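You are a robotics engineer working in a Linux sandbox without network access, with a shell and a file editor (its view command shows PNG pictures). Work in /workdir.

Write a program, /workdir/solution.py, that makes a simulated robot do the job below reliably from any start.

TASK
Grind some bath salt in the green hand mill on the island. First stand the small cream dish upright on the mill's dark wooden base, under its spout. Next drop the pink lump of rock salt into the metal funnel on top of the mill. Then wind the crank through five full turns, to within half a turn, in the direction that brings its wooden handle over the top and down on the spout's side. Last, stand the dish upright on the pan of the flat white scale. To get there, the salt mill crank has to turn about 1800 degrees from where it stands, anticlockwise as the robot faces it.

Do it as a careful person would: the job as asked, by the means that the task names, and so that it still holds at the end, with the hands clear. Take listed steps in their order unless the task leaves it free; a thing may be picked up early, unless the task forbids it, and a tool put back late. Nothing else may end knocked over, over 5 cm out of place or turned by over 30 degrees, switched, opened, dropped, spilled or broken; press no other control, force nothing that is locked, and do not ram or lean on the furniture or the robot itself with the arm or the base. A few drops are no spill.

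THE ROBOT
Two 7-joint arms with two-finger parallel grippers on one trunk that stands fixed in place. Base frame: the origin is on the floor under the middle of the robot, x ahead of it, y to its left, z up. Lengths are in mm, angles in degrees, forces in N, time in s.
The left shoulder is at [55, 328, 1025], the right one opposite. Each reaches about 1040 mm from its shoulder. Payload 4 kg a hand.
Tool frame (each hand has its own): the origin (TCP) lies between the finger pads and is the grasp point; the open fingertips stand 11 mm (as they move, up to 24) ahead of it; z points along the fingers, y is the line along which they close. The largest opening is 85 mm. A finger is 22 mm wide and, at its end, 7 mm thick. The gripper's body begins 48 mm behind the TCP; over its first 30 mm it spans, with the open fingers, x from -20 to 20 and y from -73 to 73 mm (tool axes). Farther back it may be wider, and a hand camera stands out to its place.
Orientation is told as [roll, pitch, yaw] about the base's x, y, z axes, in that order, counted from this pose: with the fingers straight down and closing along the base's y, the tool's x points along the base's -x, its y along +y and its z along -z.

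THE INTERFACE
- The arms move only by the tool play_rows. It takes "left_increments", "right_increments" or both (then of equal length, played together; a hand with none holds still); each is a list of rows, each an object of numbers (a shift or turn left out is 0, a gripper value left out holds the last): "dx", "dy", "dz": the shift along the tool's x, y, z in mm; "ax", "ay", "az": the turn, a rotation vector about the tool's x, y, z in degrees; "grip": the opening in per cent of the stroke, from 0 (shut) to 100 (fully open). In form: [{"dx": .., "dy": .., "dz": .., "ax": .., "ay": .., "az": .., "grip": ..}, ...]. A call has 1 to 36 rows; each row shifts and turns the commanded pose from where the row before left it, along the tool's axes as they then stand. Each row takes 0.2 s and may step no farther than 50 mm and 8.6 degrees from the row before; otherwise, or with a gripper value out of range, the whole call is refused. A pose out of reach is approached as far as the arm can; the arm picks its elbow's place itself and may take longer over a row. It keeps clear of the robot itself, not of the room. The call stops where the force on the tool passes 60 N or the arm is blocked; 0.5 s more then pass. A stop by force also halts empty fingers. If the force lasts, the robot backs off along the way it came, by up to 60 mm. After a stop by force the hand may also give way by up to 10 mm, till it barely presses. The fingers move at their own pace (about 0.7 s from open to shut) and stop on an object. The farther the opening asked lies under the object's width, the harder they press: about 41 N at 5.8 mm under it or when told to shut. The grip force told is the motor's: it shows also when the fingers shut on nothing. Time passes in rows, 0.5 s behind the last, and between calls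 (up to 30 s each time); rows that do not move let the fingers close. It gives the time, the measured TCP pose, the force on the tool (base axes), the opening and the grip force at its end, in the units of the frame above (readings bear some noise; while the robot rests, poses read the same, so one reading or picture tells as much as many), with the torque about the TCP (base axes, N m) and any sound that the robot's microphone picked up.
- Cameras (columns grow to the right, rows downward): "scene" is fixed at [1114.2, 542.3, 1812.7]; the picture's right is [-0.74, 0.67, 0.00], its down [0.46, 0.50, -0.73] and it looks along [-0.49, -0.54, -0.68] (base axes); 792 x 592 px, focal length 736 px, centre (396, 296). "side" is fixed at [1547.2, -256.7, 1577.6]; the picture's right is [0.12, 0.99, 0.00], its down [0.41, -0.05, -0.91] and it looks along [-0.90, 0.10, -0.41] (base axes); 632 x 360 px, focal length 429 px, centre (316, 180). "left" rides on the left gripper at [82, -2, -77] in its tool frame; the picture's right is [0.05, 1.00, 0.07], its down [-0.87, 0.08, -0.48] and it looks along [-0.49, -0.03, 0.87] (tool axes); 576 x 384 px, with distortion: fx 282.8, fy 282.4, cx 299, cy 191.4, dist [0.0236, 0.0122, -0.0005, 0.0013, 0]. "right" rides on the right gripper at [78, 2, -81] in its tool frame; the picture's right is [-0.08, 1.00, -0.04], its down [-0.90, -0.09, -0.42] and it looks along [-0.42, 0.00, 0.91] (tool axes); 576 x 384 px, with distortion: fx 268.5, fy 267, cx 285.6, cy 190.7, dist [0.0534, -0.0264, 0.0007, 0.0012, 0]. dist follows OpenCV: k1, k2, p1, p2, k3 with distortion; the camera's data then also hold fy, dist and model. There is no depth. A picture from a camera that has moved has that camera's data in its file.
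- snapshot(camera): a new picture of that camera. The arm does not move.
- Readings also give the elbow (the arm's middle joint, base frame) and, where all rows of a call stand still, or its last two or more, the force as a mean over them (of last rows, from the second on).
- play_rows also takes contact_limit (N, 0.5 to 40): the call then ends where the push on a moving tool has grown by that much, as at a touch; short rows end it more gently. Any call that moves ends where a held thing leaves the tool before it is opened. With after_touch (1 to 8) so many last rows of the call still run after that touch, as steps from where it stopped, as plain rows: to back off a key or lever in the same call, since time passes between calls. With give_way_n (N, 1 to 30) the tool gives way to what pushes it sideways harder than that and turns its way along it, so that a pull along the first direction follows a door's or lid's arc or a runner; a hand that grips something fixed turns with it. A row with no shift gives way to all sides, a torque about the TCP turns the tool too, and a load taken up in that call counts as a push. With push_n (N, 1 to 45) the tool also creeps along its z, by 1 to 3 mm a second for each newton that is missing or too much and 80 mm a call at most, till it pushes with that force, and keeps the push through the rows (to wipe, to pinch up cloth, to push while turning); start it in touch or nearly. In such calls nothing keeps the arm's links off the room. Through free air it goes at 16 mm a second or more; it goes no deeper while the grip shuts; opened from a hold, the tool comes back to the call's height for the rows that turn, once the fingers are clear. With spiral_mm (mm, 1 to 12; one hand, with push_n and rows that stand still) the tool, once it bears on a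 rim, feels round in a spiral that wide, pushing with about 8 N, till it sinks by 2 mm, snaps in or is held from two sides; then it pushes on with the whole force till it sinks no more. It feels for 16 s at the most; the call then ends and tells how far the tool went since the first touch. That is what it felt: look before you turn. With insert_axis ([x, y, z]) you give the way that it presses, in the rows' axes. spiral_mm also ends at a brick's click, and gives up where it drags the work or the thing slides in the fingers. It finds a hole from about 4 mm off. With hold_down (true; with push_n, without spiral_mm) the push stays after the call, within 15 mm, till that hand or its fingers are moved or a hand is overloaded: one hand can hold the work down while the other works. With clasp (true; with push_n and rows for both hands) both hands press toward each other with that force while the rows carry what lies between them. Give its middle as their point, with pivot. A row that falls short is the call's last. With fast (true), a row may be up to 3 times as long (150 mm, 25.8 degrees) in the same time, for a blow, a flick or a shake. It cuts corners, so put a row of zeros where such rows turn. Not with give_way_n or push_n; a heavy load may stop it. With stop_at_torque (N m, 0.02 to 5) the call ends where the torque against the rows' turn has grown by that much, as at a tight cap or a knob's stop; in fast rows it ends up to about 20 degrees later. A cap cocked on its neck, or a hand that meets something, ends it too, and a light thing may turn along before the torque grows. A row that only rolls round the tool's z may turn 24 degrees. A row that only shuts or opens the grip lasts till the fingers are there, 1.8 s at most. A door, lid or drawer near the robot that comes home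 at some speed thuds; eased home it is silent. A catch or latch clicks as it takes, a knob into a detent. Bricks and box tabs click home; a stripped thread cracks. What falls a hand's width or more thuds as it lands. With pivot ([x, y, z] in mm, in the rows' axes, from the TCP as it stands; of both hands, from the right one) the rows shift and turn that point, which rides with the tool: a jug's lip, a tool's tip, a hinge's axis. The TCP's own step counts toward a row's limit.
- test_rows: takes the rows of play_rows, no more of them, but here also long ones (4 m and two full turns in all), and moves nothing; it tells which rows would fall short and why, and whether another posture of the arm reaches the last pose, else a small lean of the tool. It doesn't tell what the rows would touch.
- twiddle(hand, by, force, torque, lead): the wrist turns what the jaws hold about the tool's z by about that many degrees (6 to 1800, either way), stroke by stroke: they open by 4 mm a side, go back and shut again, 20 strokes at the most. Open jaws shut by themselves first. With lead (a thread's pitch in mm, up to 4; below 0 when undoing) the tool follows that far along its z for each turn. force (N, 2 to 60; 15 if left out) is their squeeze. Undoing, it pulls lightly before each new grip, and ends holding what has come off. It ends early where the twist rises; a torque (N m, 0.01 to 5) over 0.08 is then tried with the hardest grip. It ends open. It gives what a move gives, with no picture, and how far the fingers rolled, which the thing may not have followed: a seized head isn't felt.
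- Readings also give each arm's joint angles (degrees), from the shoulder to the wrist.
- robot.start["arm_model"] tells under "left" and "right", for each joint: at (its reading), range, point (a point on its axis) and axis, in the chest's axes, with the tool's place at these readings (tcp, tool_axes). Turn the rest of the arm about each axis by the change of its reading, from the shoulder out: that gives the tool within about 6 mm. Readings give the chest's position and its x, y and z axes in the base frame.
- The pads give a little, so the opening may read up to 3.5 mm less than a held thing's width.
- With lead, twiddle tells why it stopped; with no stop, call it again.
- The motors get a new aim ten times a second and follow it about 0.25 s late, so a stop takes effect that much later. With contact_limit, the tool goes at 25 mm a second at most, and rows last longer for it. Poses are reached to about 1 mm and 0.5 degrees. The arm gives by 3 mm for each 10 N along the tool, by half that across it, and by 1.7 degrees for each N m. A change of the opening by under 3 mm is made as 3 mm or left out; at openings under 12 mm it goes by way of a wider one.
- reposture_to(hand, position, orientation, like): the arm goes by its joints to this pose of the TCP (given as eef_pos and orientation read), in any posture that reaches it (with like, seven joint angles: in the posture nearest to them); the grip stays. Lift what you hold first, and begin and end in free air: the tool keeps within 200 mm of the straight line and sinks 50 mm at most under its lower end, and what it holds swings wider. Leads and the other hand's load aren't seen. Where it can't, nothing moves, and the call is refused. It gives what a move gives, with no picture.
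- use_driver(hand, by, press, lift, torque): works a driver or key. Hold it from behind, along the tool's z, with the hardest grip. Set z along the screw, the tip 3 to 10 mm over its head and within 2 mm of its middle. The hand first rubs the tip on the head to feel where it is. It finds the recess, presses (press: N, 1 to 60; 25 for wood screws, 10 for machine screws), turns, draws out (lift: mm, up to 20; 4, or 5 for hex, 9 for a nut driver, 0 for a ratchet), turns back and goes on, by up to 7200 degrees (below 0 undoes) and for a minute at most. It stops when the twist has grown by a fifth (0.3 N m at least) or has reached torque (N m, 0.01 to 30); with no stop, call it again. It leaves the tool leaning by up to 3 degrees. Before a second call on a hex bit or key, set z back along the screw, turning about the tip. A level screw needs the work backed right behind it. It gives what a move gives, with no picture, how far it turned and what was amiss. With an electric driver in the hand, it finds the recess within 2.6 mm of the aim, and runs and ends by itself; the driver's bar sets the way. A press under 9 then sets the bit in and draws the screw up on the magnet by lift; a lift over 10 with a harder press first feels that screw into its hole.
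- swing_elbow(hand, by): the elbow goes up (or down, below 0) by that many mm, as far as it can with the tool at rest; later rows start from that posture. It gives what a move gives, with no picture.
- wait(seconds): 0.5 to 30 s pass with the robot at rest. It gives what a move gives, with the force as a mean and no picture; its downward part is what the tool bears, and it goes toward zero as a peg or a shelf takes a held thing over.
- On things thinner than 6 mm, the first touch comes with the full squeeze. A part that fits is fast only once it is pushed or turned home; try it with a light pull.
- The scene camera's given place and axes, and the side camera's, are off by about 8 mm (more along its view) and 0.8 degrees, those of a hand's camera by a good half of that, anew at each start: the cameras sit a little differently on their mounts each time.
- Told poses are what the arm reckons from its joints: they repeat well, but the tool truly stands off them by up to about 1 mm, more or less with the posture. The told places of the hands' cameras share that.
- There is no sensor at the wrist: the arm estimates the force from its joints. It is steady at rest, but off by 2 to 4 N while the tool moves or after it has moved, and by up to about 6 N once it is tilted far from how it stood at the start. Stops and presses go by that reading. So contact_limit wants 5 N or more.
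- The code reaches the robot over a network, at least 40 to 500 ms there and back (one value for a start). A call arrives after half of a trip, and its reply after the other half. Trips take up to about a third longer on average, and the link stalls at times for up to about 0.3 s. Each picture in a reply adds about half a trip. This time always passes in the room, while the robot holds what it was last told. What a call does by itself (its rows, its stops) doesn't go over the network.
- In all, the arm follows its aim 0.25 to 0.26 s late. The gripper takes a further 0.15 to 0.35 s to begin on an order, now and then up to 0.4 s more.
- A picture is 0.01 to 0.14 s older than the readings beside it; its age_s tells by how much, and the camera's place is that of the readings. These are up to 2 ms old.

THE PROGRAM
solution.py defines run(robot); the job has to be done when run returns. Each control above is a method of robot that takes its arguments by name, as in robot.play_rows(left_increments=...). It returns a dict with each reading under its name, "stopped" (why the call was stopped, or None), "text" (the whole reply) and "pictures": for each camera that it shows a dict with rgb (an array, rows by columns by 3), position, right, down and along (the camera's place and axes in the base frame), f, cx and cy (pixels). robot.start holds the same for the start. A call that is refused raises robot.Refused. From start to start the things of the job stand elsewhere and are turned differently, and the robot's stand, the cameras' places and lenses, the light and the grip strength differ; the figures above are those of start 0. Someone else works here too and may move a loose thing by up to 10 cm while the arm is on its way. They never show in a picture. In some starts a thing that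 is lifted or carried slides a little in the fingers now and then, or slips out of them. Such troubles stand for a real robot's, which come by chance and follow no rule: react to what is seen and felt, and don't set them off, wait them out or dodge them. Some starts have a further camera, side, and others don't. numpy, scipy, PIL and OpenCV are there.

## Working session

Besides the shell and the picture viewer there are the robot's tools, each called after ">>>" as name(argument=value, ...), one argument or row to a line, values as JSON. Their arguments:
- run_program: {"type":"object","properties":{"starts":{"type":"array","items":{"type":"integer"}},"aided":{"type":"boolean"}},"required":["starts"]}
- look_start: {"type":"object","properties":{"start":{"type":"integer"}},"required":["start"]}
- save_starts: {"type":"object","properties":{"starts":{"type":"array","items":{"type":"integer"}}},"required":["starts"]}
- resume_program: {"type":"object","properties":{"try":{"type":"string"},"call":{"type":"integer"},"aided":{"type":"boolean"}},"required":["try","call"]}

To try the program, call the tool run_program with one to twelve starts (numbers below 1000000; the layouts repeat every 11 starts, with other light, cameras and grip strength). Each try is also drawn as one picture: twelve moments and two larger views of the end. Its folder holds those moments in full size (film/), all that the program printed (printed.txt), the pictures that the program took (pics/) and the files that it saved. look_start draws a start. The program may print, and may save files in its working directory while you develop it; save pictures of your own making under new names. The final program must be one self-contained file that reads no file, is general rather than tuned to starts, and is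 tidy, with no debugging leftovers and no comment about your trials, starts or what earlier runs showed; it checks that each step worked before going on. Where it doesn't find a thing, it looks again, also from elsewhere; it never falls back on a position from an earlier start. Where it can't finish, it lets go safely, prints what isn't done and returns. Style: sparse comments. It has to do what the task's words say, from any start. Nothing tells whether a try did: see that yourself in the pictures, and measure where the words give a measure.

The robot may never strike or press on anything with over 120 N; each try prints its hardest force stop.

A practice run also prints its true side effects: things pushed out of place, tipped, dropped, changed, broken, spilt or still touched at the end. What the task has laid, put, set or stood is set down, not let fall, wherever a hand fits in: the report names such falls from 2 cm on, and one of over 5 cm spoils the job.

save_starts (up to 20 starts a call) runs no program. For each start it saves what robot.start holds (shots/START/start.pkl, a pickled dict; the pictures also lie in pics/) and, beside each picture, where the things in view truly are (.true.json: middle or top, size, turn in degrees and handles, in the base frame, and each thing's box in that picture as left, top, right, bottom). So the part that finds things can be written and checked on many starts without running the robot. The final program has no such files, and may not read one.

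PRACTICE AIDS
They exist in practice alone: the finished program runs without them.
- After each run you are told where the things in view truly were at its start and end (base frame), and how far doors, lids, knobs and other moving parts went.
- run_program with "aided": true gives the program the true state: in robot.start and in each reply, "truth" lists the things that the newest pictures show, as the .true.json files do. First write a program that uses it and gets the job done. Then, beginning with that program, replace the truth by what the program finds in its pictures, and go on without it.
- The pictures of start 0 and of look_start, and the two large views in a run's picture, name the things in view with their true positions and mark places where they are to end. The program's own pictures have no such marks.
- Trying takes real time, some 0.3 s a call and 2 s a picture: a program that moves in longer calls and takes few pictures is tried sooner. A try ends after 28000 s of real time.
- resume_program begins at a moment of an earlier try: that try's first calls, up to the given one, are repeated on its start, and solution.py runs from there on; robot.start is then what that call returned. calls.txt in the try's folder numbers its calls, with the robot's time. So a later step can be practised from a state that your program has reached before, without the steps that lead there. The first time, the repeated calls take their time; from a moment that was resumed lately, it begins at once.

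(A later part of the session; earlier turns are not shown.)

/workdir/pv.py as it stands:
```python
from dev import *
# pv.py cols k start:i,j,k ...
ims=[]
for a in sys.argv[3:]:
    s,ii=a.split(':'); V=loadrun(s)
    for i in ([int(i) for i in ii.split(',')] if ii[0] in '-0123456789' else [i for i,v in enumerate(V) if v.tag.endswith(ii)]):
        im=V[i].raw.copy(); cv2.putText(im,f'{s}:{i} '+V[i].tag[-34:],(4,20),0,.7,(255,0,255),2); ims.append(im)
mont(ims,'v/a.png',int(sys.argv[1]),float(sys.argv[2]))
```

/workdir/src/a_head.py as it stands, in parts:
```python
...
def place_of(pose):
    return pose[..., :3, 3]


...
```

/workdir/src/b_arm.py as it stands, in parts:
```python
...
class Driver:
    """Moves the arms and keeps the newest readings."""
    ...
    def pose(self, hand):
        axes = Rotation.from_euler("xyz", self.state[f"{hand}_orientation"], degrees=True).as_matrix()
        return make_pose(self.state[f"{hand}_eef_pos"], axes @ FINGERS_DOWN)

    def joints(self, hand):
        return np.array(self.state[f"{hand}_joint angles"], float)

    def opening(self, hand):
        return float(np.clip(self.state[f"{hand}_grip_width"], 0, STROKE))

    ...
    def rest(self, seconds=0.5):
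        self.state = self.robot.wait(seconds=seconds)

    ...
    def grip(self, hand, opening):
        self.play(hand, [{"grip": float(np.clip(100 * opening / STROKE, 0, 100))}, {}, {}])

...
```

>>> run_program(
  starts=[34,35,37],
)

```text
start 34: the program ran to its end; ended at 520 s after 236 calls; force stops 0; side effects: none; picture: runs/011_start34/film.png
truly, at the start (base frame, mm): salt dish middle [522.0, 144.0, 923.0], turned -163.0 degrees; stand under the mill's chute top [697.0, 527.0, 918.0], turned -101.0 degrees; rock salt lump middle [528.0, 238.0, 912.0], turned 41.0 degrees; salt mill middle [739.0, 519.0, 1031.0], turned -101.0 degrees; salt mill crank middle [759.0, 414.0, 1130.0], turned to 0.0 degrees (shut 0.0, open 360.0); herb scale pan top [737.0, -226.0, 920.0], turned -84.0 degrees; open tea sachet middle [603.0, -450.0, 908.0]; herb scale tare button middle [639.0, -291.0, 921.0], slid to -0.0 (shut 0.0, open 2.0); open bath salt sachet middle [611.0, -530.0, 908.0]; granite pestle middle [560.0, -67.0, 920.0], turned 94.0 degrees; herb scale middle [719.0, -228.0, 911.0], turned -84.0 degrees; open foot soak sachet middle [619.0, -609.0, 908.0]; resin tear middle [733.0, 240.0, 915.0], turned 122.0 degrees; resin tear middle [736.0, 193.0, 915.0], turned 117.0 degrees
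truly, at the end (base frame, mm): salt dish middle [686.0, 530.0, 939.0], turned -141.0 degrees; stand under the mill's chute top [686.0, 530.0, 918.0], turned -109.0 degrees; rock salt lump middle [-31851.0, 38348.0, -99998.0], turned 29.0 degrees; salt mill middle [726.0, 516.0, 1031.0], turned -109.0 degrees; salt mill crank middle [724.0, 412.0, 980.0], turned to 1253.7 degrees (shut 0.0, open 360.0); herb scale pan top [737.0, -226.0, 920.0], turned -84.0 degrees
truly, parts that move: salt mill crank turns from 0 (shut) to 360 (open) degrees: 0 at the start, -2.6 to 1253.7 on the way, 1253.7 at the end; herb scale tare button slides from 0 (shut) to 2 (open) mm: -0 at the start, -0 to -0 on the way, -0 at the end; sealer arm turns from 0 (shut) to 20 (open) degrees: -0 at the start, -0 to -0 on the way, -0 at the end; sachets drawer slides from 0 (shut) to 274 (open) mm: 0 at the start, 0 to 0 on the way, 0 at the end; salt drawer slides from 0 (shut) to 274 (open) mm: 0 at the start, 0 to 0 on the way, 0 at the end

start 35: the program ran to its end; ended at 366 s after 166 calls; force stops 0; side effects: none; picture: runs/011_start35/film.png
truly, at the start (base frame, mm): salt dish middle [543.0, -305.0, 912.0], turned 116.0 degrees; stand under the mill's chute top [687.0, -93.0, 907.0], turned -145.0 degrees; rock salt lump middle [463.0, -487.0, 901.0], turned -137.0 degrees; salt mill middle [711.0, -128.0, 1020.0], turned -145.0 degrees; salt mill crank middle [653.0, -217.0, 1119.0], turned to 0.0 degrees (shut 0.0, open 360.0); herb scale pan top [231.0, -739.0, 909.0], turned -139.0 degrees; granite pestle middle [258.0, -503.0, 909.0], turned 39.0 degrees; resin tear middle [569.0, -449.0, 904.0], turned 95.0 degrees; resin tear middle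 [550.0, -493.0, 904.0], turned 90.0 degrees; resin tear middle [530.0, -536.0, 904.0], turned 121.0 degrees; lump tray middle [572.0, -503.0, 900.0], turned -115.0 degrees; granite mortar middle [404.0, -618.0, 927.0], turned 41.0 degrees
truly, at the end (base frame, mm): salt dish middle [687.0, -92.0, 928.0], turned 100.0 degrees; stand under the mill's chute top [687.0, -93.0, 907.0], turned -145.0 degrees; rock salt lump middle [734.0, -155.0, 1096.0], turned -116.0 degrees; salt mill middle [711.0, -128.0, 1020.0], turned -145.0 degrees; salt mill crank middle [653.0, -217.0, 1119.0], turned to 0.0 degrees (shut 0.0, open 360.0); herb scale pan top [231.0, -739.0, 909.0], turned -139.0 degrees; granite mortar middle [404.0, -618.0, 927.0], turned 41.0 degrees; granite pestle middle [258.0, -503.0, 909.0], turned 39.0 degrees
truly, parts that move: salt mill crank turns from 0 (shut) to 360 (open) degrees: 0 at the start, 0 to 0 on the way, 0 at the end; herb scale tare button slides from 0 (shut) to 2 (open) mm: -0 at the start, -0 to -0 on the way, -0 at the end; sachets drawer slides from 0 (shut) to 274 (open) mm: 0 at the start, 0 to 0 on the way, 0 at the end; salt drawer slides from 0 (shut) to 274 (open) mm: 0 at the start, 0 to 0 on the way, 0 at the end; labels drawer slides from 0 (shut) to 274 (open) mm: -0 at the start, -0 to -0 on the way, -0 at the end

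start 37: the program ran to its end; ended at 522 s after 246 calls; force stops 0; side effects: none; picture: runs/011_start37/film.png
truly, at the start (base frame, mm): salt dish middle [565.0, 166.0, 920.0], turned 81.0 degrees; stand under the mill's chute top [632.0, 383.0, 916.0], turned -66.0 degrees; rock salt lump middle [593.0, 57.0, 910.0], turned 111.0 degrees; salt mill middle [671.0, 401.0, 1028.0], turned -66.0 degrees; salt mill crank middle [748.0, 327.0, 1127.0], turned to 0.0 degrees (shut 0.0, open 360.0); herb scale pan top [724.0, -311.0, 918.0], turned -92.0 degrees; herb scale tare button middle [618.0, -363.0, 919.0], slid to -0.0 (shut 0.0, open 2.0); open tea sachet middle [563.0, -516.0, 905.0]; granite pestle middle [570.0, -130.0, 917.0], turned 86.0 degrees; open bath salt sachet middle [560.0, -596.0, 905.0]; herb scale middle [706.0, -311.0, 909.0], turned -92.0 degrees; open foot soak sachet middle [557.0, -676.0, 905.0]
truly, at the end (base frame, mm): salt dish middle [722.0, -311.0, 938.0], turned 48.0 degrees; stand under the mill's chute top [634.0, 383.0, 916.0], turned -65.0 degrees; rock salt lump middle [-26558.0, 42161.0, -99993.0], turned -167.0 degrees; salt mill middle [673.0, 401.0, 1028.0], turned -65.0 degrees; salt mill crank middle [746.0, 326.0, 1127.0], turned to 1803.6 degrees (shut 0.0, open 360.0); herb scale pan top [724.0, -311.0, 918.0], turned -92.0 degrees
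truly, parts that move: salt mill crank turns from 0 (shut) to 360 (open) degrees: 0 at the start, 0 to 1803.6 on the way, 1803.6 at the end; herb scale tare button slides from 0 (shut) to 2 (open) mm: -0 at the start, -0 to -0 on the way, -0 at the end; sachets drawer slides from 0 (shut) to 274 (open) mm: 0 at the start, 0 to 0 on the way, 0 at the end; salt drawer slides from 0 (shut) to 274 (open) mm: 0 at the start, 0 to 0 on the way, 0 at the end; labels drawer slides from 0 (shut) to 274 (open) mm: -0 at the start, -0 to -0 on the way, -0 at the end; sealer arm turns from 0 (shut) to 20 (open) degrees: -0 at the start, -0 to -0 on the way, -0 at the end
```

```bash
cd /workdir && for s in 34 35 37; do echo "== $s"; grep -v '^   ' runs/011_start$s/printed.txt | grep -v -e SCENE -e ' stroke' | sed 's/^\[[0-9]*\] //' | cut -c1-110 | tr '\n' ';' | sed 's/  */ /g' | cut -c1-3300; echo; done
```

```text
== 34
STEP survey 0;mill [54. 30. 27.];scale [45. 64. 20. 22. 15. 17. 25. 26. 23. 23. 13. 16. 19. 14. 30. 22.];dish [79. 25. 26. 34. 24. 23.];dish [79. 22. 16. 15. 14. 13.];lump [([528.0, 238.0], 26), ([557.0, -118.0], 10), ([560.0, -21.0], 9)];lump [([528.0, 238.0], 15), ([562.0, -18.0], 11), ([510.0, 89.0], 4)];STEP dish_under_spout 0;pinch left 8.0 lean 32;dish [79. 14. 14. 15.];Trouble: the dish is no longer where it was.;STEP dish_under_spout 1;dish [80. 25. 23. 20. 18. 21.];pinch left 7.8 lean 32;dish [72. 15. 15. 16. 14.];held 0.64 [-1.2 0.2 0.3] tilt 1.3;held 0.56 [ 0. 0.2 -0.2] tilt 0.7;again 0.43 [-0.3 1.8 0. ];again 0.19 [26.8 -3.2 0. ];lowered [-0.1 0.4 -0.4] stopped in row 12 (left hand): the force on the tool changed by as much as was asked;;dish [80. 18. 15.];again 0.5 [0.3 0.3 0. ];STEP lump_in_funnel 0;lump [([524.0, 237.0], 15), ([566.0, 117.0], 6), ([563.0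, 300.0], 4)];again 0.61 [-0.3 -1.2 0. ];funnel 3088 106;STEP five_turns 0;again 0.56 [ 1.1 -0.3 0. ];crank 0.52;wound 0.0;dish [80. 20. 17.];again 0.55 [ 0.9 -1.9 0. ];crank plan left [(7.1, 40.0, 75.0, 0.0, 12.0, 12.0)];crank plan right [];again 0.43 [-0.6 2.6 0. ];again 0.36 [-2.3 2.8 0. ];Trouble: the left hand does not hold what it should.;STEP five_turns 1;again 0.57 [-15.3 -2.8 0. ];crank 0.5;wound 1080.1505930350174;dish [85. 24.];again 0.57 [ 0.2 -0.2 0. ];crank plan left [(4.2, 30.0, 45.0, 180.0, 12.0, 6.0)];crank plan right [(8.4, 60.0, 60.0, 0.0, 12.0, 12.0)];again 0.51 [-0.6 0.8 0. ];Trouble: the mill is no longer where it was.;STEP five_turns 2;again 0.53 [ 2. -1.5 0. ];crank 0.45;wound 906.4432670064848;dish [81. 24. 19.];again 0.53 [ 1. -1.5 0. ];crank plan left [(4.3, 40.0, 45.0, 180.0, 12.0, 6.0)];crank plan right [(8.4, 60.0, 60.0, 0.0, 12.0, 12.0)];again 0.47 [-2.9 2.4 0. ];again 0.08 [109.1 -31.4 0. ];Trouble: the mill is no longer where it was.;STEP five_turns 3;again 0.53 [ 1.5 -0.9 0. ];crank 0.46;wound 732.2980844848612;dish [80. 25. 18.];again 0.52 [ 1.3 -1.7 0. ];crank plan left [(4.4, 40.0, 45.0, 180.0, 12.0, 6.0)];crank plan right [(8.3, 60.0, 60.0, 0.0, 12.0, 12.0)];again 0.46 [-2.3 2.1 0. ];again 0.23 [-11.9 -23.6 0. ];Trouble: the mill is no longer where it was.;STEP five_turns 4;again 0.52 [ 1.2 -0.2 0. ];crank 0.45;wound 557.8898412680915;dish [79. 24. 19.];again 0.52 [ 1. -1.9 0. ];crank plan left [(4.4, 40.0, 45.0, 180.0, 12.0, 6.0)];crank plan right [(8.4, 60.0, 60.0, 0.0, 12.0, 12.0)];again 0.46 [-2.7 2.1 0. ];again 0.22 [-12.3 -23.6 0. ];Trouble: the mill is no longer where it was.;STEP five_turns 5;again 0.53 [ 1.4 -0.5 0. ];crank 0.44;wound 383.5001641964858;dish [81. 25. 18.];again 0.53 [ 1.4 -1.4 0. ];crank plan left [(4.4, 40.0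, 45.0, 180.0, 12.0, 6.0)];crank plan right [(8.2, 60.0, 60.0, 0.0, 12.0, 12.0)];again 0.48 [-2.4 2.4 0. ];again 0.23 [-12.2 -23.3 0. ];Trouble: the mill is no longer where it was.;STEP stand_clear 0;Not done: winding the crank through five turns; standing the dish on the scale.;END;

== 35
STEP survey 0;mill [59. 36. 32.];scale [26. 22. 21. 21. 26. 30. 45. 72. 13. 13. 23. 13. 26. 22. 27. 26.];dish [83. 28. 9. 20. 8.];dish [76. 19. 18. 15. 16. 19.];lump [([465.0, -489.0], 18), ([481.0, -571.0], 5), ([754.0, -396.0], 5)];lump [([463.0, -487.0], 15), ([294.0, -475.0], 7), ([533.0, -239.0], 6)];STEP dish_under_spout 0;pinch left 9.1 lean 46;dish [71. 22. 14. 13. 15.];held 0.58 [-1. 0.5 -1.5] tilt 1.5;held 0.63 [ 1.9 -0.9 -0.5] tilt 2.9;again 0.49 [0.3 1.4 0. ];lowered [0.3 0.3 0.4] stopped in row 11 (left hand): the force on the tool changed by as much as was asked; th;dish [81. 15. 4.];again 0.48 [ 0.1 -0.1 0. ];again 0.4 [ 0.1 -0.1 0. ];STEP lump_in_funnel 0;lump [([456.0, -485.0], 6), ([576.0, -395.0], 2), ([438.0, -527.0], 2)];again 0.65 [-1.1 -1.7 0. ];funnel 3094 0;again 0.61 [0. 0.5 0. ];funnel 3089 0;Trouble: the lump is not to be seen in the funnel.;STEP lump_in_funnel 1;again 0.6 [-0.1 -0.2 0. ];funnel 3089 0;again 0.63 [-0. 0.2 0. ];funnel 3089 0;lump [([656.0, -311.0], 9), ([694.0, -286.0], 8), ([764.0, -527.0], 3)];Trouble: neither hand can take the lump to the funnel.;STEP lump_in_funnel 2;again 0.63 [ 0.1 -0.1 0. ];funnel 3089 0;again 0.61 [ 0.2 -0. 0. ];funnel 3088 0;lump [([631.0, -122.0], 2), ([764.0, -527.0], 2), ([674.0, -331.0], 1)];lump [([764.0, -527.0], 3), ([557.0, -421.0], 3), ([647.0, -414.0], 2)];lump [([297.0, -484.0], 10), ([840.0, -453.0], 10), ([214.0, -859.0], 8)];Trouble: neither hand can take the lump to the funnel.;STEP lump_in_funnel 3;again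 0.63 [-0.3 -0.4 0. ];funnel 3096 0;again 0.61 [0.1 0.2 0. ];funnel 3089 0;lump [([289.0, -479.0], 3), ([547.0, -465.0], 2), ([527.0, -510.0], 2)];lump [([310.0, -481.0], 7), ([527.0, -510.0], 6), ([547.0, -465.0], 5)];Trouble: neither hand can take the lump to the funnel.;STEP lump_in_funnel 4;again 0.63 [ 0.1 -0.5 0. ];funnel 3095 0;again 0.64 [-0.4 0.9 0. ];funnel 3088 0;lump [([291.0, -477.0], 4), ([530.0, -508.0], 2), ([550.0, -463.0], 2)];lump [([310.0, -481.0], 7), ([549.0, -467.0], 5), ([527.0, -510.0], 4)];Trouble: neither hand can take the lump to the funnel.;STEP lump_in_funnel 5;again 0.64 [ 0.2 -0.3 0. ];funnel 3093 0;again 0.62 [-0.3 0.2 0. ];funnel 3088 0;lump [([291.0, -477.0], 4), ([530.0, -508.0], 2), ([550.0, -463.0], 2)];lump [([310.0, -481.0], 7), ([527.0, -510.0], 5), ([326.0, -467.0], 5)];Trouble: neither hand can take the lump to the funnel.;STEP stand_clear 0;Not done: dropping the lump into the funnel; winding the crank through five turns; standing the dish on the sc;END;

== 37
STEP survey 0;mill [49. 27. 25.];scale [45. 68. 17. 17. 27. 25. 16. 18. 15. 12. 10. 14. 19. 19. 20. 19.];dish [83. 25. 31. 24. 21.];dish [75. 13. 16.];lump [([595.0, 56.0], 22), ([581.0, -87.0], 17), ([566.0, -180.0], 5)];lump [([595.0, 56.0], 15), ([578.0, -87.0], 11), ([757.0, 66.0], 3)];STEP dish_under_spout 0;again 0.59 [0.3 2.1 0. ];pinch left 7.1 lean 32;dish [75. 18. 17. 13.];held 0.56 [-0.4 -1.2 0.4] tilt 1.2;held 0.64 [-0.1 0.5 -0.3] tilt 0.9;again 0.48 [ 0.3 -0.3 0. ];again 0.4 [ 0.3 -0.3 0. ];lowered [ 1.1 -0.6 0.3] stopped in row 10 (left hand): the force on the tool changed by as much as was asked;;dish [81. 17. 15.];again 0.51 [ 0.2 -0.2 0. ];STEP lump_in_funnel 0;lump [([594.0, 61.0], 10), ([483.0, 151.0], 1), ([501.0, -53.0], 0)];again 0.7 [-1. -0.2 0. ];funnel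 3088 74;STEP five_turns 0;again 0.63 [ 0.1 -1.2 0. ];crank 0.46;wound 0.0;dish [82. 20. 16.];again 0.62 [ 0.7 -0.1 0. ];crank plan left [(5.9, 20.0, 60.0, 180.0, 12.0, 6.0)];crank plan right [(15.2, 20.0, 75.0, 180.0, 12.0, 12.0)];again 0.53 [-0.9 1.7 0. ];again 0.63 [ 1.7 -1.4 0. ];crank 0.45;wound 1800.9040235674129;STEP dish_on_scale 0;again 0.69 [-0.6 1.2 0. ];funnel 3087 0;again 0.69 [0.6 0.2 0. ];funnel 3093 0;again 0.76 [0.3 0.4 0. ];dish [81. 19.];pinch right 11.2 lean 46;dish [81. 19. 22. 28.];held 0.62 [-0.7 -2.4 -1.4] tilt 1.9;held 0.49 [ 0. -0. -0.4] tilt 1.8;again 0.59 [-0.3 -1.5 0. ];lowered [-0.1 0.3 -1.5] stopped in row 12 (right hand): the force on the tool changed by as much as was asked;dish [54. 18. 14. 19. 13.];again 0.76 [0.1 0.2 0. ];STEP stand_clear 0;Done.;END;
```

View /workdir/runs/011_start37/film.png

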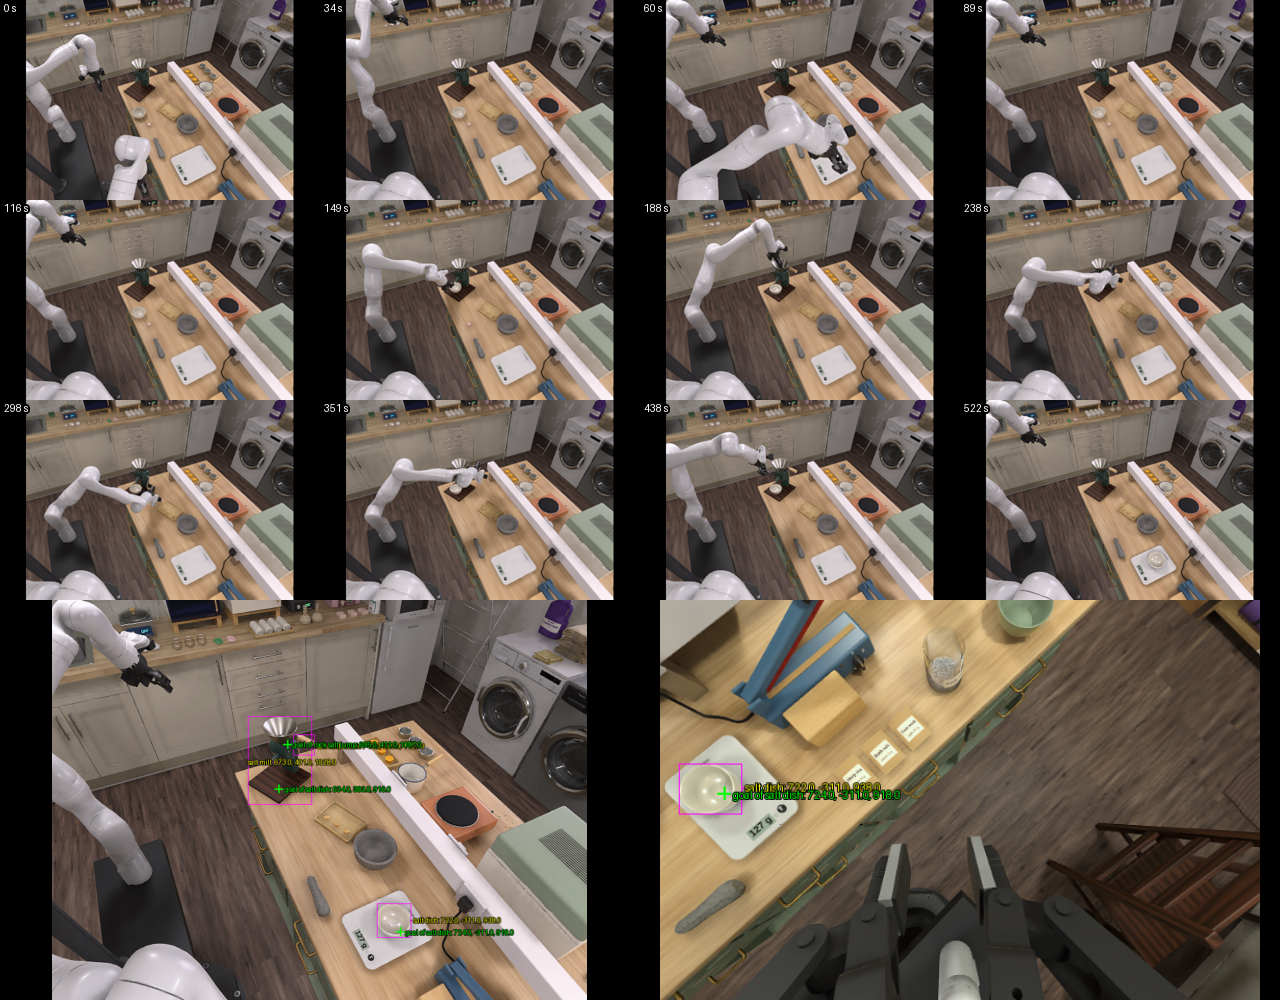

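```bash
cd /workdir && grep ' stroke' runs/011_start34/printed.txt | sed 's/^\[[0-9]*\] stroke//; s/True/P/; s/False/s/' | tr '\n' ';' | sed 's/  */ /g'; echo; grep ' stroke' runs/011_start37/printed.txt | sed 's/^\[[0-9]*\] stroke//; s/True/P/; s/False/s/' | tr '\n' ';' | sed 's/  */ /g'; grep SCENE runs/011_start34/printed.txt; python3 pv.py 3 0.8 37:dish_on_scale/locate_dish/search/look 37:-1 35:move_lump/come_to 35:move_lump 34:move_dish/come_to
```

```text
 50 P [ 0.8 -0.1 -0.3]; 125 s [0.5 0.4 0.2]; 177 P [ 0.1 0.1 -0.3]; 230 P [0.9 2.6 0.3]; 305 s [-0.1 -0.1 -1.1]; 357 P [ 0.5 1.4 -2.3]; 410 P [-0.1 3.5 3. ]; 485 s [0.6 0.4 0.6]; 537 P [ 2.8 -2.5 -4.6]; 590 P [3.8 3.2 0.6]; 665 s [ 0.1 -0. -1. ]; 717 P [-1.4 1.7 -5.1]; 770 P [-2. 3.8 -0.5]; 845 s [ 0.4 -0.3 0.7]; 897 P [ 3.5 -3. -5.6]; 950 P [0.8 0.1 1. ]; 1025 s [-0.1 -0.2 -0.4]; 1077 P [-0.7 0.6 -7.5]; 1130 P [-2.6 2. 7.7]; 1205 s [ 0.8 -0.1 -0.2];
 36 P [0.5 2.3 0.4]; 111 s [ 0.7 -0.4 0.3]; 163 P [ 0.5 -1.9 1.6]; 216 P [ 0.8 -1.5 -1.2]; 291 s [ 0.3 -0.2 0.2]; 343 P [2. 1.5 2.1]; 396 P [0.3 0.3 4.9]; 471 s [ 0.6 -0.4 0.7]; 523 P [ 0.5 -1.6 2.1]; 576 P [ 0.4 -1.8 -0.6]; 651 s [ 0.7 -0.2 0.9]; 703 P [1.4 0.6 2.9]; 756 P [0.9 0.9 3.9]; 831 s [ 0.3 -0. 0.8]; 883 P [ 0.2 -1.7 2.3]; 936 P [ 0.8 -0.1 1. ]; 1011 s [ 0.3 -0.2 0.8]; 1063 P [1.6 0.9 3.3]; 1116 P [ 1.4 -1.2 4.5]; 1191 s [ 1.2 -0.8 -0. ]; 1243 P [-0.2 0.7 3.6]; 1296 P [ 0.5 -2.8 3.2]; 1371 s [ 0.7 -0.1 0.8]; 1423 P [0.5 0.2 0.8]; 1476 P [ 2. -0.8 2.7]; 1551 s [ 0.3 -0.6 -0.6]; 1603 P [-0.2 1. 4.2]; 1656 P [-0.2 -2.7 4.1]; 1731 s [ 0.3 -0.3 0.7]; 1783 P [2.3 0.5 4.2]; 1808 P [1.8 0.1 6.9];SCENE mill [737.7 517.4 904.1] -101.5 0.997; SCENE crank [ 772.5  510.5 1055.6] -101.3 1.0; SCENE dish [520.9 143.9 904.1] 0.0 1.0; SCENE lump [527.9 238.3 914.1] 0.0 1.0;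 SCENE scale [ 716.2 -228.   903.4] -84.3 1.003; SCENE worktop [ 957.6 -203.7  904.1] -84.3 1.0; [array([-2.7,  1.8, -5.6]), array([ -4.8,  -1.6, -11.9])] [-833.3 -450.   -60. ]
SCENE mill [723.9 515.9 904.1] -110.7 0.997; SCENE crank [ 762.5  501.6 1055.5] -109.4 0.997; SCENE dish [683.9 528.8 920. ] 0.0 1.003; SCENE scale [ 716.2 -228.   903.4] -84.3 1.003; SCENE worktop [ 957.6 -203.7  904.1] -84.3 1.0; [array([-2.7,  1.8, -5.6]), array([ -4.8,  -1.6, -11.9])] [-833.3 -450.   -60. ]
```

View /workdir/v/a.png

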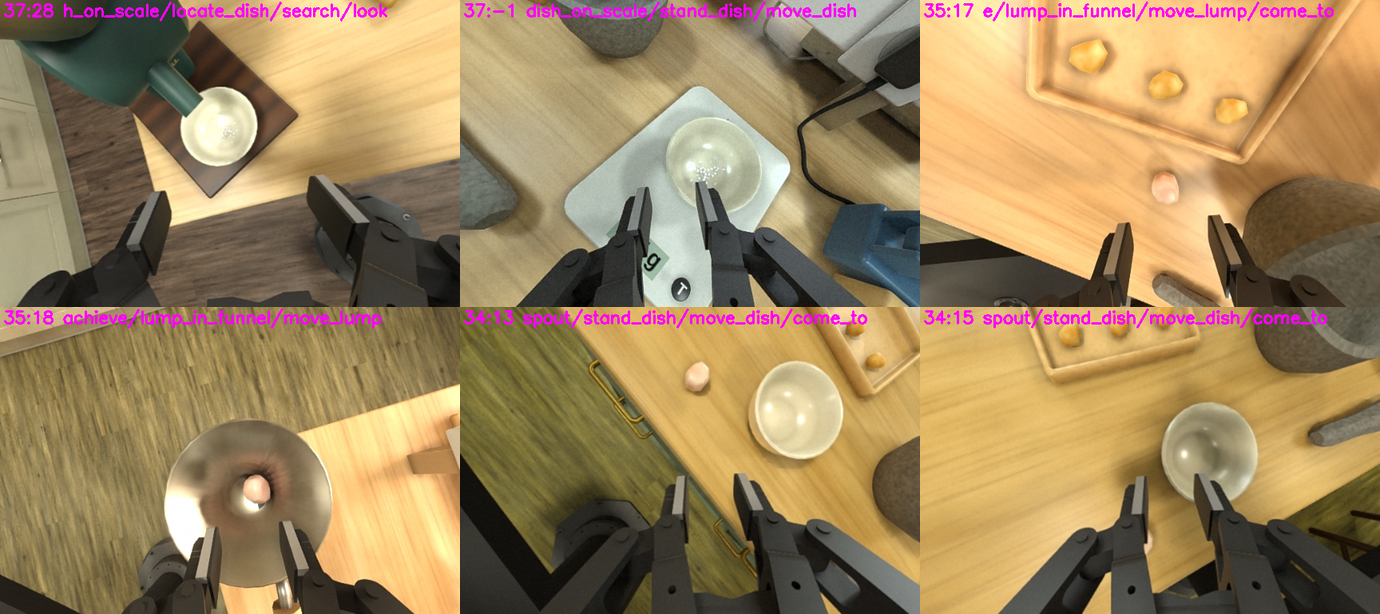

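```bash
cd /workdir && sed -n '/crank plan right/,/stroke 305/p' runs/011_start34/printed.txt | head -42 | grep '^   [0-9]' | cut -c1-125; grep -n ' 2[5-7][0-9]\.. s' runs/011_start34/calls.txt | tr '\n' ';'
```

```text
   219.2 L 3 [678.9, 280.0, 1237.8] F [0.3, 0.0, 0.4] w 55.2 0.0 q [21, 36, -19, 49, 69, 97, -44]  
   227.4 L 36 [575.9, 400.7, 1144.7] F [1.3, -1.6, 1.5] w 55.2 0.0 q [-11, 17, -37, 89, 58, 75, 87]  
   232.2 L 21 [695.3, 351.5, 1158.1] F [0.7, -0.4, 0.8] w 55.2 0.0 q [-5, 24, -33, 108, 113, 63, 154]  
   235.0 L 1 [695.4, 351.5, 1158.6] F [1.0, -1.2, -0.3] w 55.2 0.2 q [-6, 24, -33, 108, 113, 62, 153]  
   237.8 L 11 [742.5, 377.0, 1147.6] F [1.3, -0.7, -0.2] w 55.2 0.1 q [-7, 29, -30, 102, 117, 59, 154]  
   240.4 L 3 [742.5, 376.8, 1146.2] F [-0.2, -1.8, -3.4] w 22.0 25.5 q [-7, 29, -30, 102, 116, 58, 155]  
   242.2 L 3 [742.4, 377.2, 1149.0] F [0.8, -1.7, -3.1] w 28.0 1.4 q [-7, 29, -30, 102, 117, 59, 154]  
   243.8 L 1 [747.0, 376.4, 1146.3] F [1.3, -1.7, -0.7] w 27.2 0.0 q [-7, 30, -30, 101, 117, 59, 154]  
   245.6 L 3 [747.0, 376.2, 1145.7] F [1.1, -1.0, -0.4] w 22.0 18.1 q [-7, 30, -30, 101, 117, 59, 154]  
   247.7 L 7 [671.1, 391.5, 1119.4] F [4.3, -1.6, 3.1] w 22.0 19.3 q [-10, 24, -31, 118, 122, 63, 142]  
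   249.1 L 3 [670.1, 391.0, 1116.5] F [3.1, -2.2, 0.2] w 27.6 0.1 q [-10, 25, -31, 118, 122, 63, 142]  
   251.1 L 7 [670.5, 391.2, 1006.7] F [1.5, -0.8, 1.6] w 28.0 1.5 q [-6, 40, -28, 123, 133, 78, 127]  
   251.9 L 1 [665.6, 391.9, 1007.7] F [4.5, -2.1, 0.6] w 28.0 0.7 q [-6, 40, -28, 124, 133, 78, 126]  
   253.5 L 3 [666.4, 391.8, 1009.6] F [4.2, -1.8, 1.8] w 22.0 18.3 q [-6, 40, -28, 124, 133, 78, 126]  
   255.6 L 7 [740.1, 377.0, 964.5] F [-3.2, -2.0, -1.9] w 21.6 17.1 q [-4, 50, -26, 110, 134, 76, 131]  
   257.0 L 3 [742.5, 377.3, 966.8] F [1.6, -0.4, 0.0] w 27.2 0.0 q [-4, 50, -26, 109, 134, 75, 131]  
   258.2 L 3 [733.0, 379.1, 969.1] F [2.3, 0.2, 0.5] w 27.2 0.2 q [-4, 49, -26, 111, 134, 76, 130]  
   259.6 L 3 [732.6, 379.1, 966.5] F [-0.5, -1.7, -0.3] w 22.0 18.3 q [-4, 49, -26, 111, 134, 76, 130]  
   261.7 L 7 [816.9, 362.1, 998.7] F [6.5, -2.6, -9.3] w 21.6 17.2 q [-3, 52, -27, 94, 130, 67, 142]  
   263.5 L 3 [816.9, 361.7, 999.2] F [2.8, -1.5, 1.1] w 27.2 0.0 q [-3, 52, -27, 94, 130, 67, 143]  
   265.5 L 7 [814.3, 363.2, 1108.3] F [2.4, -2.8, -2.8] w 27.6 1.5 q [-4, 40, -28, 90, 120, 59, 156]  
   385.2 L 3 [346.6, 569.3, 1320.8] F [1.6, -2.1, 0.1] w 55.2 0.0 q [-40, -8, 0, 70, 0, 88, 0]  
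   393.9 R 36 [345.4, -567.7, 1319.6] F [-0.1, 1.7, -1.0] w 85.2 0.0 q [-35, -9, 4, 71, 1, 88, -1]  
   402.1 L 36 [667.1, 368.1, 1004.6] F [1.8, -0.9, -0.5] w 55.2 0.0 q [-13, 25, -27, 112, 100, 32, 3]  
   411.6 L 36 [514.8, 457.1, 1250.7] F [2.2, -2.5, -0.6] w 55.2 0.1 q [-25, -14, -12, 106, 12, 32, -67]  
   413.2 L 3 [514.8, 457.3, 1250.7] F [1.8, -1.0, -1.1] w 85.2 0.0 q [-25, -14, -12, 106, 12, 32, -67]  
   417.8 L 12 [660.9, 276.2, 1239.1] F [1.8, 0.2, 0.8] w 85.2 0.1 q [21, 34, -21, 52, 70, 98, -46]  
118:118 251.1 s play_rows;119:119 251.9 s play_rows;120:120 253.5 s play_rows;121:121 255.6 s play_rows;122:122 257.0 s play_rows;123:123 258.2 s play_rows;124:124 259.6 s play_rows;125:125 261.7 s play_rows;126:126 263.5 s play_rows;127:127 265.5 s play_rows;128:128 266.4 s play_rows;129:129 268.2 s play_rows;130:130 270.2 s play_rows;131:131 272.0 s play_rows;132:132 273.3 s play_rows;133:133 275.4 s play_rows;134:134 277.5 s play_rows;
```

```bash
cd /workdir && sed -n '109,112p' runs/011_start34/calls.txt; cat > src/x1.py <<'E'
def dbg_state(*a): pass
def dbg(*a): print(*a)
np.set_printoptions(suppress=True, precision=1, linewidth=200, legacy='1.25')
def run(robot):
    d=Driver.__new__(Driver); d.robot=robot; d.state=robot.start; h='left'
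    P=d.pose(h)
    for w in (26,25,24.5,24,23.5,23,22.5,22,21,20):
        d.grip(h,30); d.grip(h,w); a=(d.opening(h),d.state[h+'_gripper_force']); d.rest(1)
        print(w,a,d.opening(h),d.state[h+'_gripper_force'],place_of(np.linalg.inv(P)@d.pose(h)))
    d.grip(h,55); print(d.joints(h),d.state['left_elbow']); d.state=robot.swing_elbow(hand=h,by=200); print(d.joints(h),d.state['left_elbow'],place_of(np.linalg.inv(P)@d.pose(h)),d.state['t'],d.state['text'][:300])
E
cat src/a_head.py src/a_shapes.py src/b_arm.py src/x1.py > solution.py
```

```text
109 233.5 s snapshot
110 235.0 s play_rows
111 237.8 s play_rows
112 240.4 s play_rows
```

>>> resume_program(
  try="011_start34",
  call=111,
  aided=true,
)

```text
start 34: the program ran to its end; ended at 289 s after 32 calls; force stops 0; side effects: the hand isn't clear of mill crank; picture: runs/012_start34/film.png
truly, at the start (base frame, mm): salt dish middle [522.0, 144.0, 923.0], turned -163.0 degrees; stand under the mill's chute top [697.0, 527.0, 918.0], turned -101.0 degrees; rock salt lump middle [528.0, 238.0, 912.0], turned 41.0 degrees; salt mill middle [739.0, 519.0, 1031.0], turned -101.0 degrees; salt mill crank middle [759.0, 414.0, 1130.0], turned to 0.0 degrees (shut 0.0, open 360.0); herb scale pan top [737.0, -226.0, 920.0], turned -84.0 degrees; open tea sachet middle [603.0, -450.0, 908.0]; herb scale tare button middle [639.0, -291.0, 921.0], slid to -0.0 (shut 0.0, open 2.0); open bath salt sachet middle [611.0, -530.0, 908.0]; granite pestle middle [560.0, -67.0, 920.0], turned 94.0 degrees; herb scale middle [719.0, -228.0, 911.0], turned -84.0 degrees; open foot soak sachet middle [619.0, -609.0, 908.0]; resin tear middle [733.0, 240.0, 915.0], turned 122.0 degrees; resin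 tear middle [736.0, 193.0, 915.0], turned 117.0 degrees
truly, at the end (base frame, mm): salt dish middle [697.0, 527.0, 939.0], turned -133.0 degrees; stand under the mill's chute top [697.0, 527.0, 918.0], turned -101.0 degrees; rock salt lump middle [763.0, 527.0, 1107.0], turned 30.0 degrees; salt mill middle [739.0, 519.0, 1031.0], turned -101.0 degrees; salt mill crank middle [760.0, 414.0, 1130.0], turned to -0.6 degrees (shut 0.0, open 360.0); herb scale pan top [737.0, -226.0, 920.0], turned -84.0 degrees; resin tear middle [733.0, 240.0, 915.0], turned 122.0 degrees; resin tear middle [736.0, 193.0, 915.0], turned 117.0 degrees; lump tray middle [761.0, 193.0, 911.0], turned -88.0 degrees; hot plate plug middle [961.0, 188.0, 1028.0], turned 96.0 degrees; resin tear middle [738.0, 145.0, 915.0], turned 148.0 degrees; shea butter block middle [1008.0, 424.0, 917.0], turned 144.0 degrees; shea butter block middle [1002.0, 484.0, 917.0], turned 124.0 degrees; shea butter block middle [996.0, 543.0, 917.0], turned 142.0 degrees; wax tray middle [1030.0, 486.0, 911.0], turned 96.0 degrees; hot plate cord middle [991.0, 158.0, 927.0]
truly, parts that move: salt mill crank turns from 0 (shut) to 360 (open) degrees: 0 at the start, -0.6 to 0 on the way, -0.6 at the end; herb scale tare button slides from 0 (shut) to 2 (open) mm: -0 at the start, -0 to -0 on the way, -0 at the end; sealer arm turns from 0 (shut) to 20 (open) degrees: -0 at the start, -0 to -0 on the way, -0 at the end; sachets drawer slides from 0 (shut) to 274 (open) mm: 0 at the start, 0 to 0 on the way, 0 at the end; salt drawer slides from 0 (shut) to 274 (open) mm: 0 at the start, 0 to 0 on the way, 0 at the end; labels drawer slides from 0 (shut) to 274 (open) mm: -0 at the start, -0 to -0 on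 the way, -0 at the end
26 (26.0, 0.2) 26.0 0.0 [-0.   0.1  0.1]
25 (25.2, 0.1) 25.2 0.4 [-0.   0.   0.1]
24.5 (24.4, 0.4) 24.4 0.7 [-0.1 -0.4  0.2]
24 (24.4, 0.7) 24.8 0.5 [ 0.  -0.1  0.2]
23.5 (23.6, 0.4) 24.0 0.1 [ 0.  -0.5  0.3]
23 (23.2, 1.0) 23.2 1.9 [ 0.1 -0.9  0.3]
22.5 (22.8, 1.9) 22.8 2.3 [-0.1 -1.   0.6]
22 (22.0, 0.7) 22.0 0.5 [-0.2 -1.5  0.6]
21 (22.0, 2.8) 22.0 2.5 [-0.2 -1.5  0.6]
20 (22.0, 18.7) 22.0 18.1 [-0.2 -1.4  0.6]
[ -7.3  29.2 -30.  101.5 116.3  58.4 154.5] [260.2, 361.9, 1393.1]
[ -0.4  27.4 -19.7 101.7 114.9  54.  152. ] [252.2, 337.1, 1398.9] [-0.1 -0.8  0.4] 288.7 t: 288.7
left_eef_pos: [742.6, 377.0, 1146.8]
left_orientation: [78.1, 9.6, -62.7]
left_wrist_force: [1.4, -1.5, 0.3]
left_ft_torque: [-0.17, -0.05, 0.18]
left_grip_width: 55.6
left_gripper_force: 0.1
left_joint angles: [-0.4, 27.4, -19.7, 101.7, 114.9, 54.0, 152.0]
left_elbow: [252.2, 337.1, 1398.9
```

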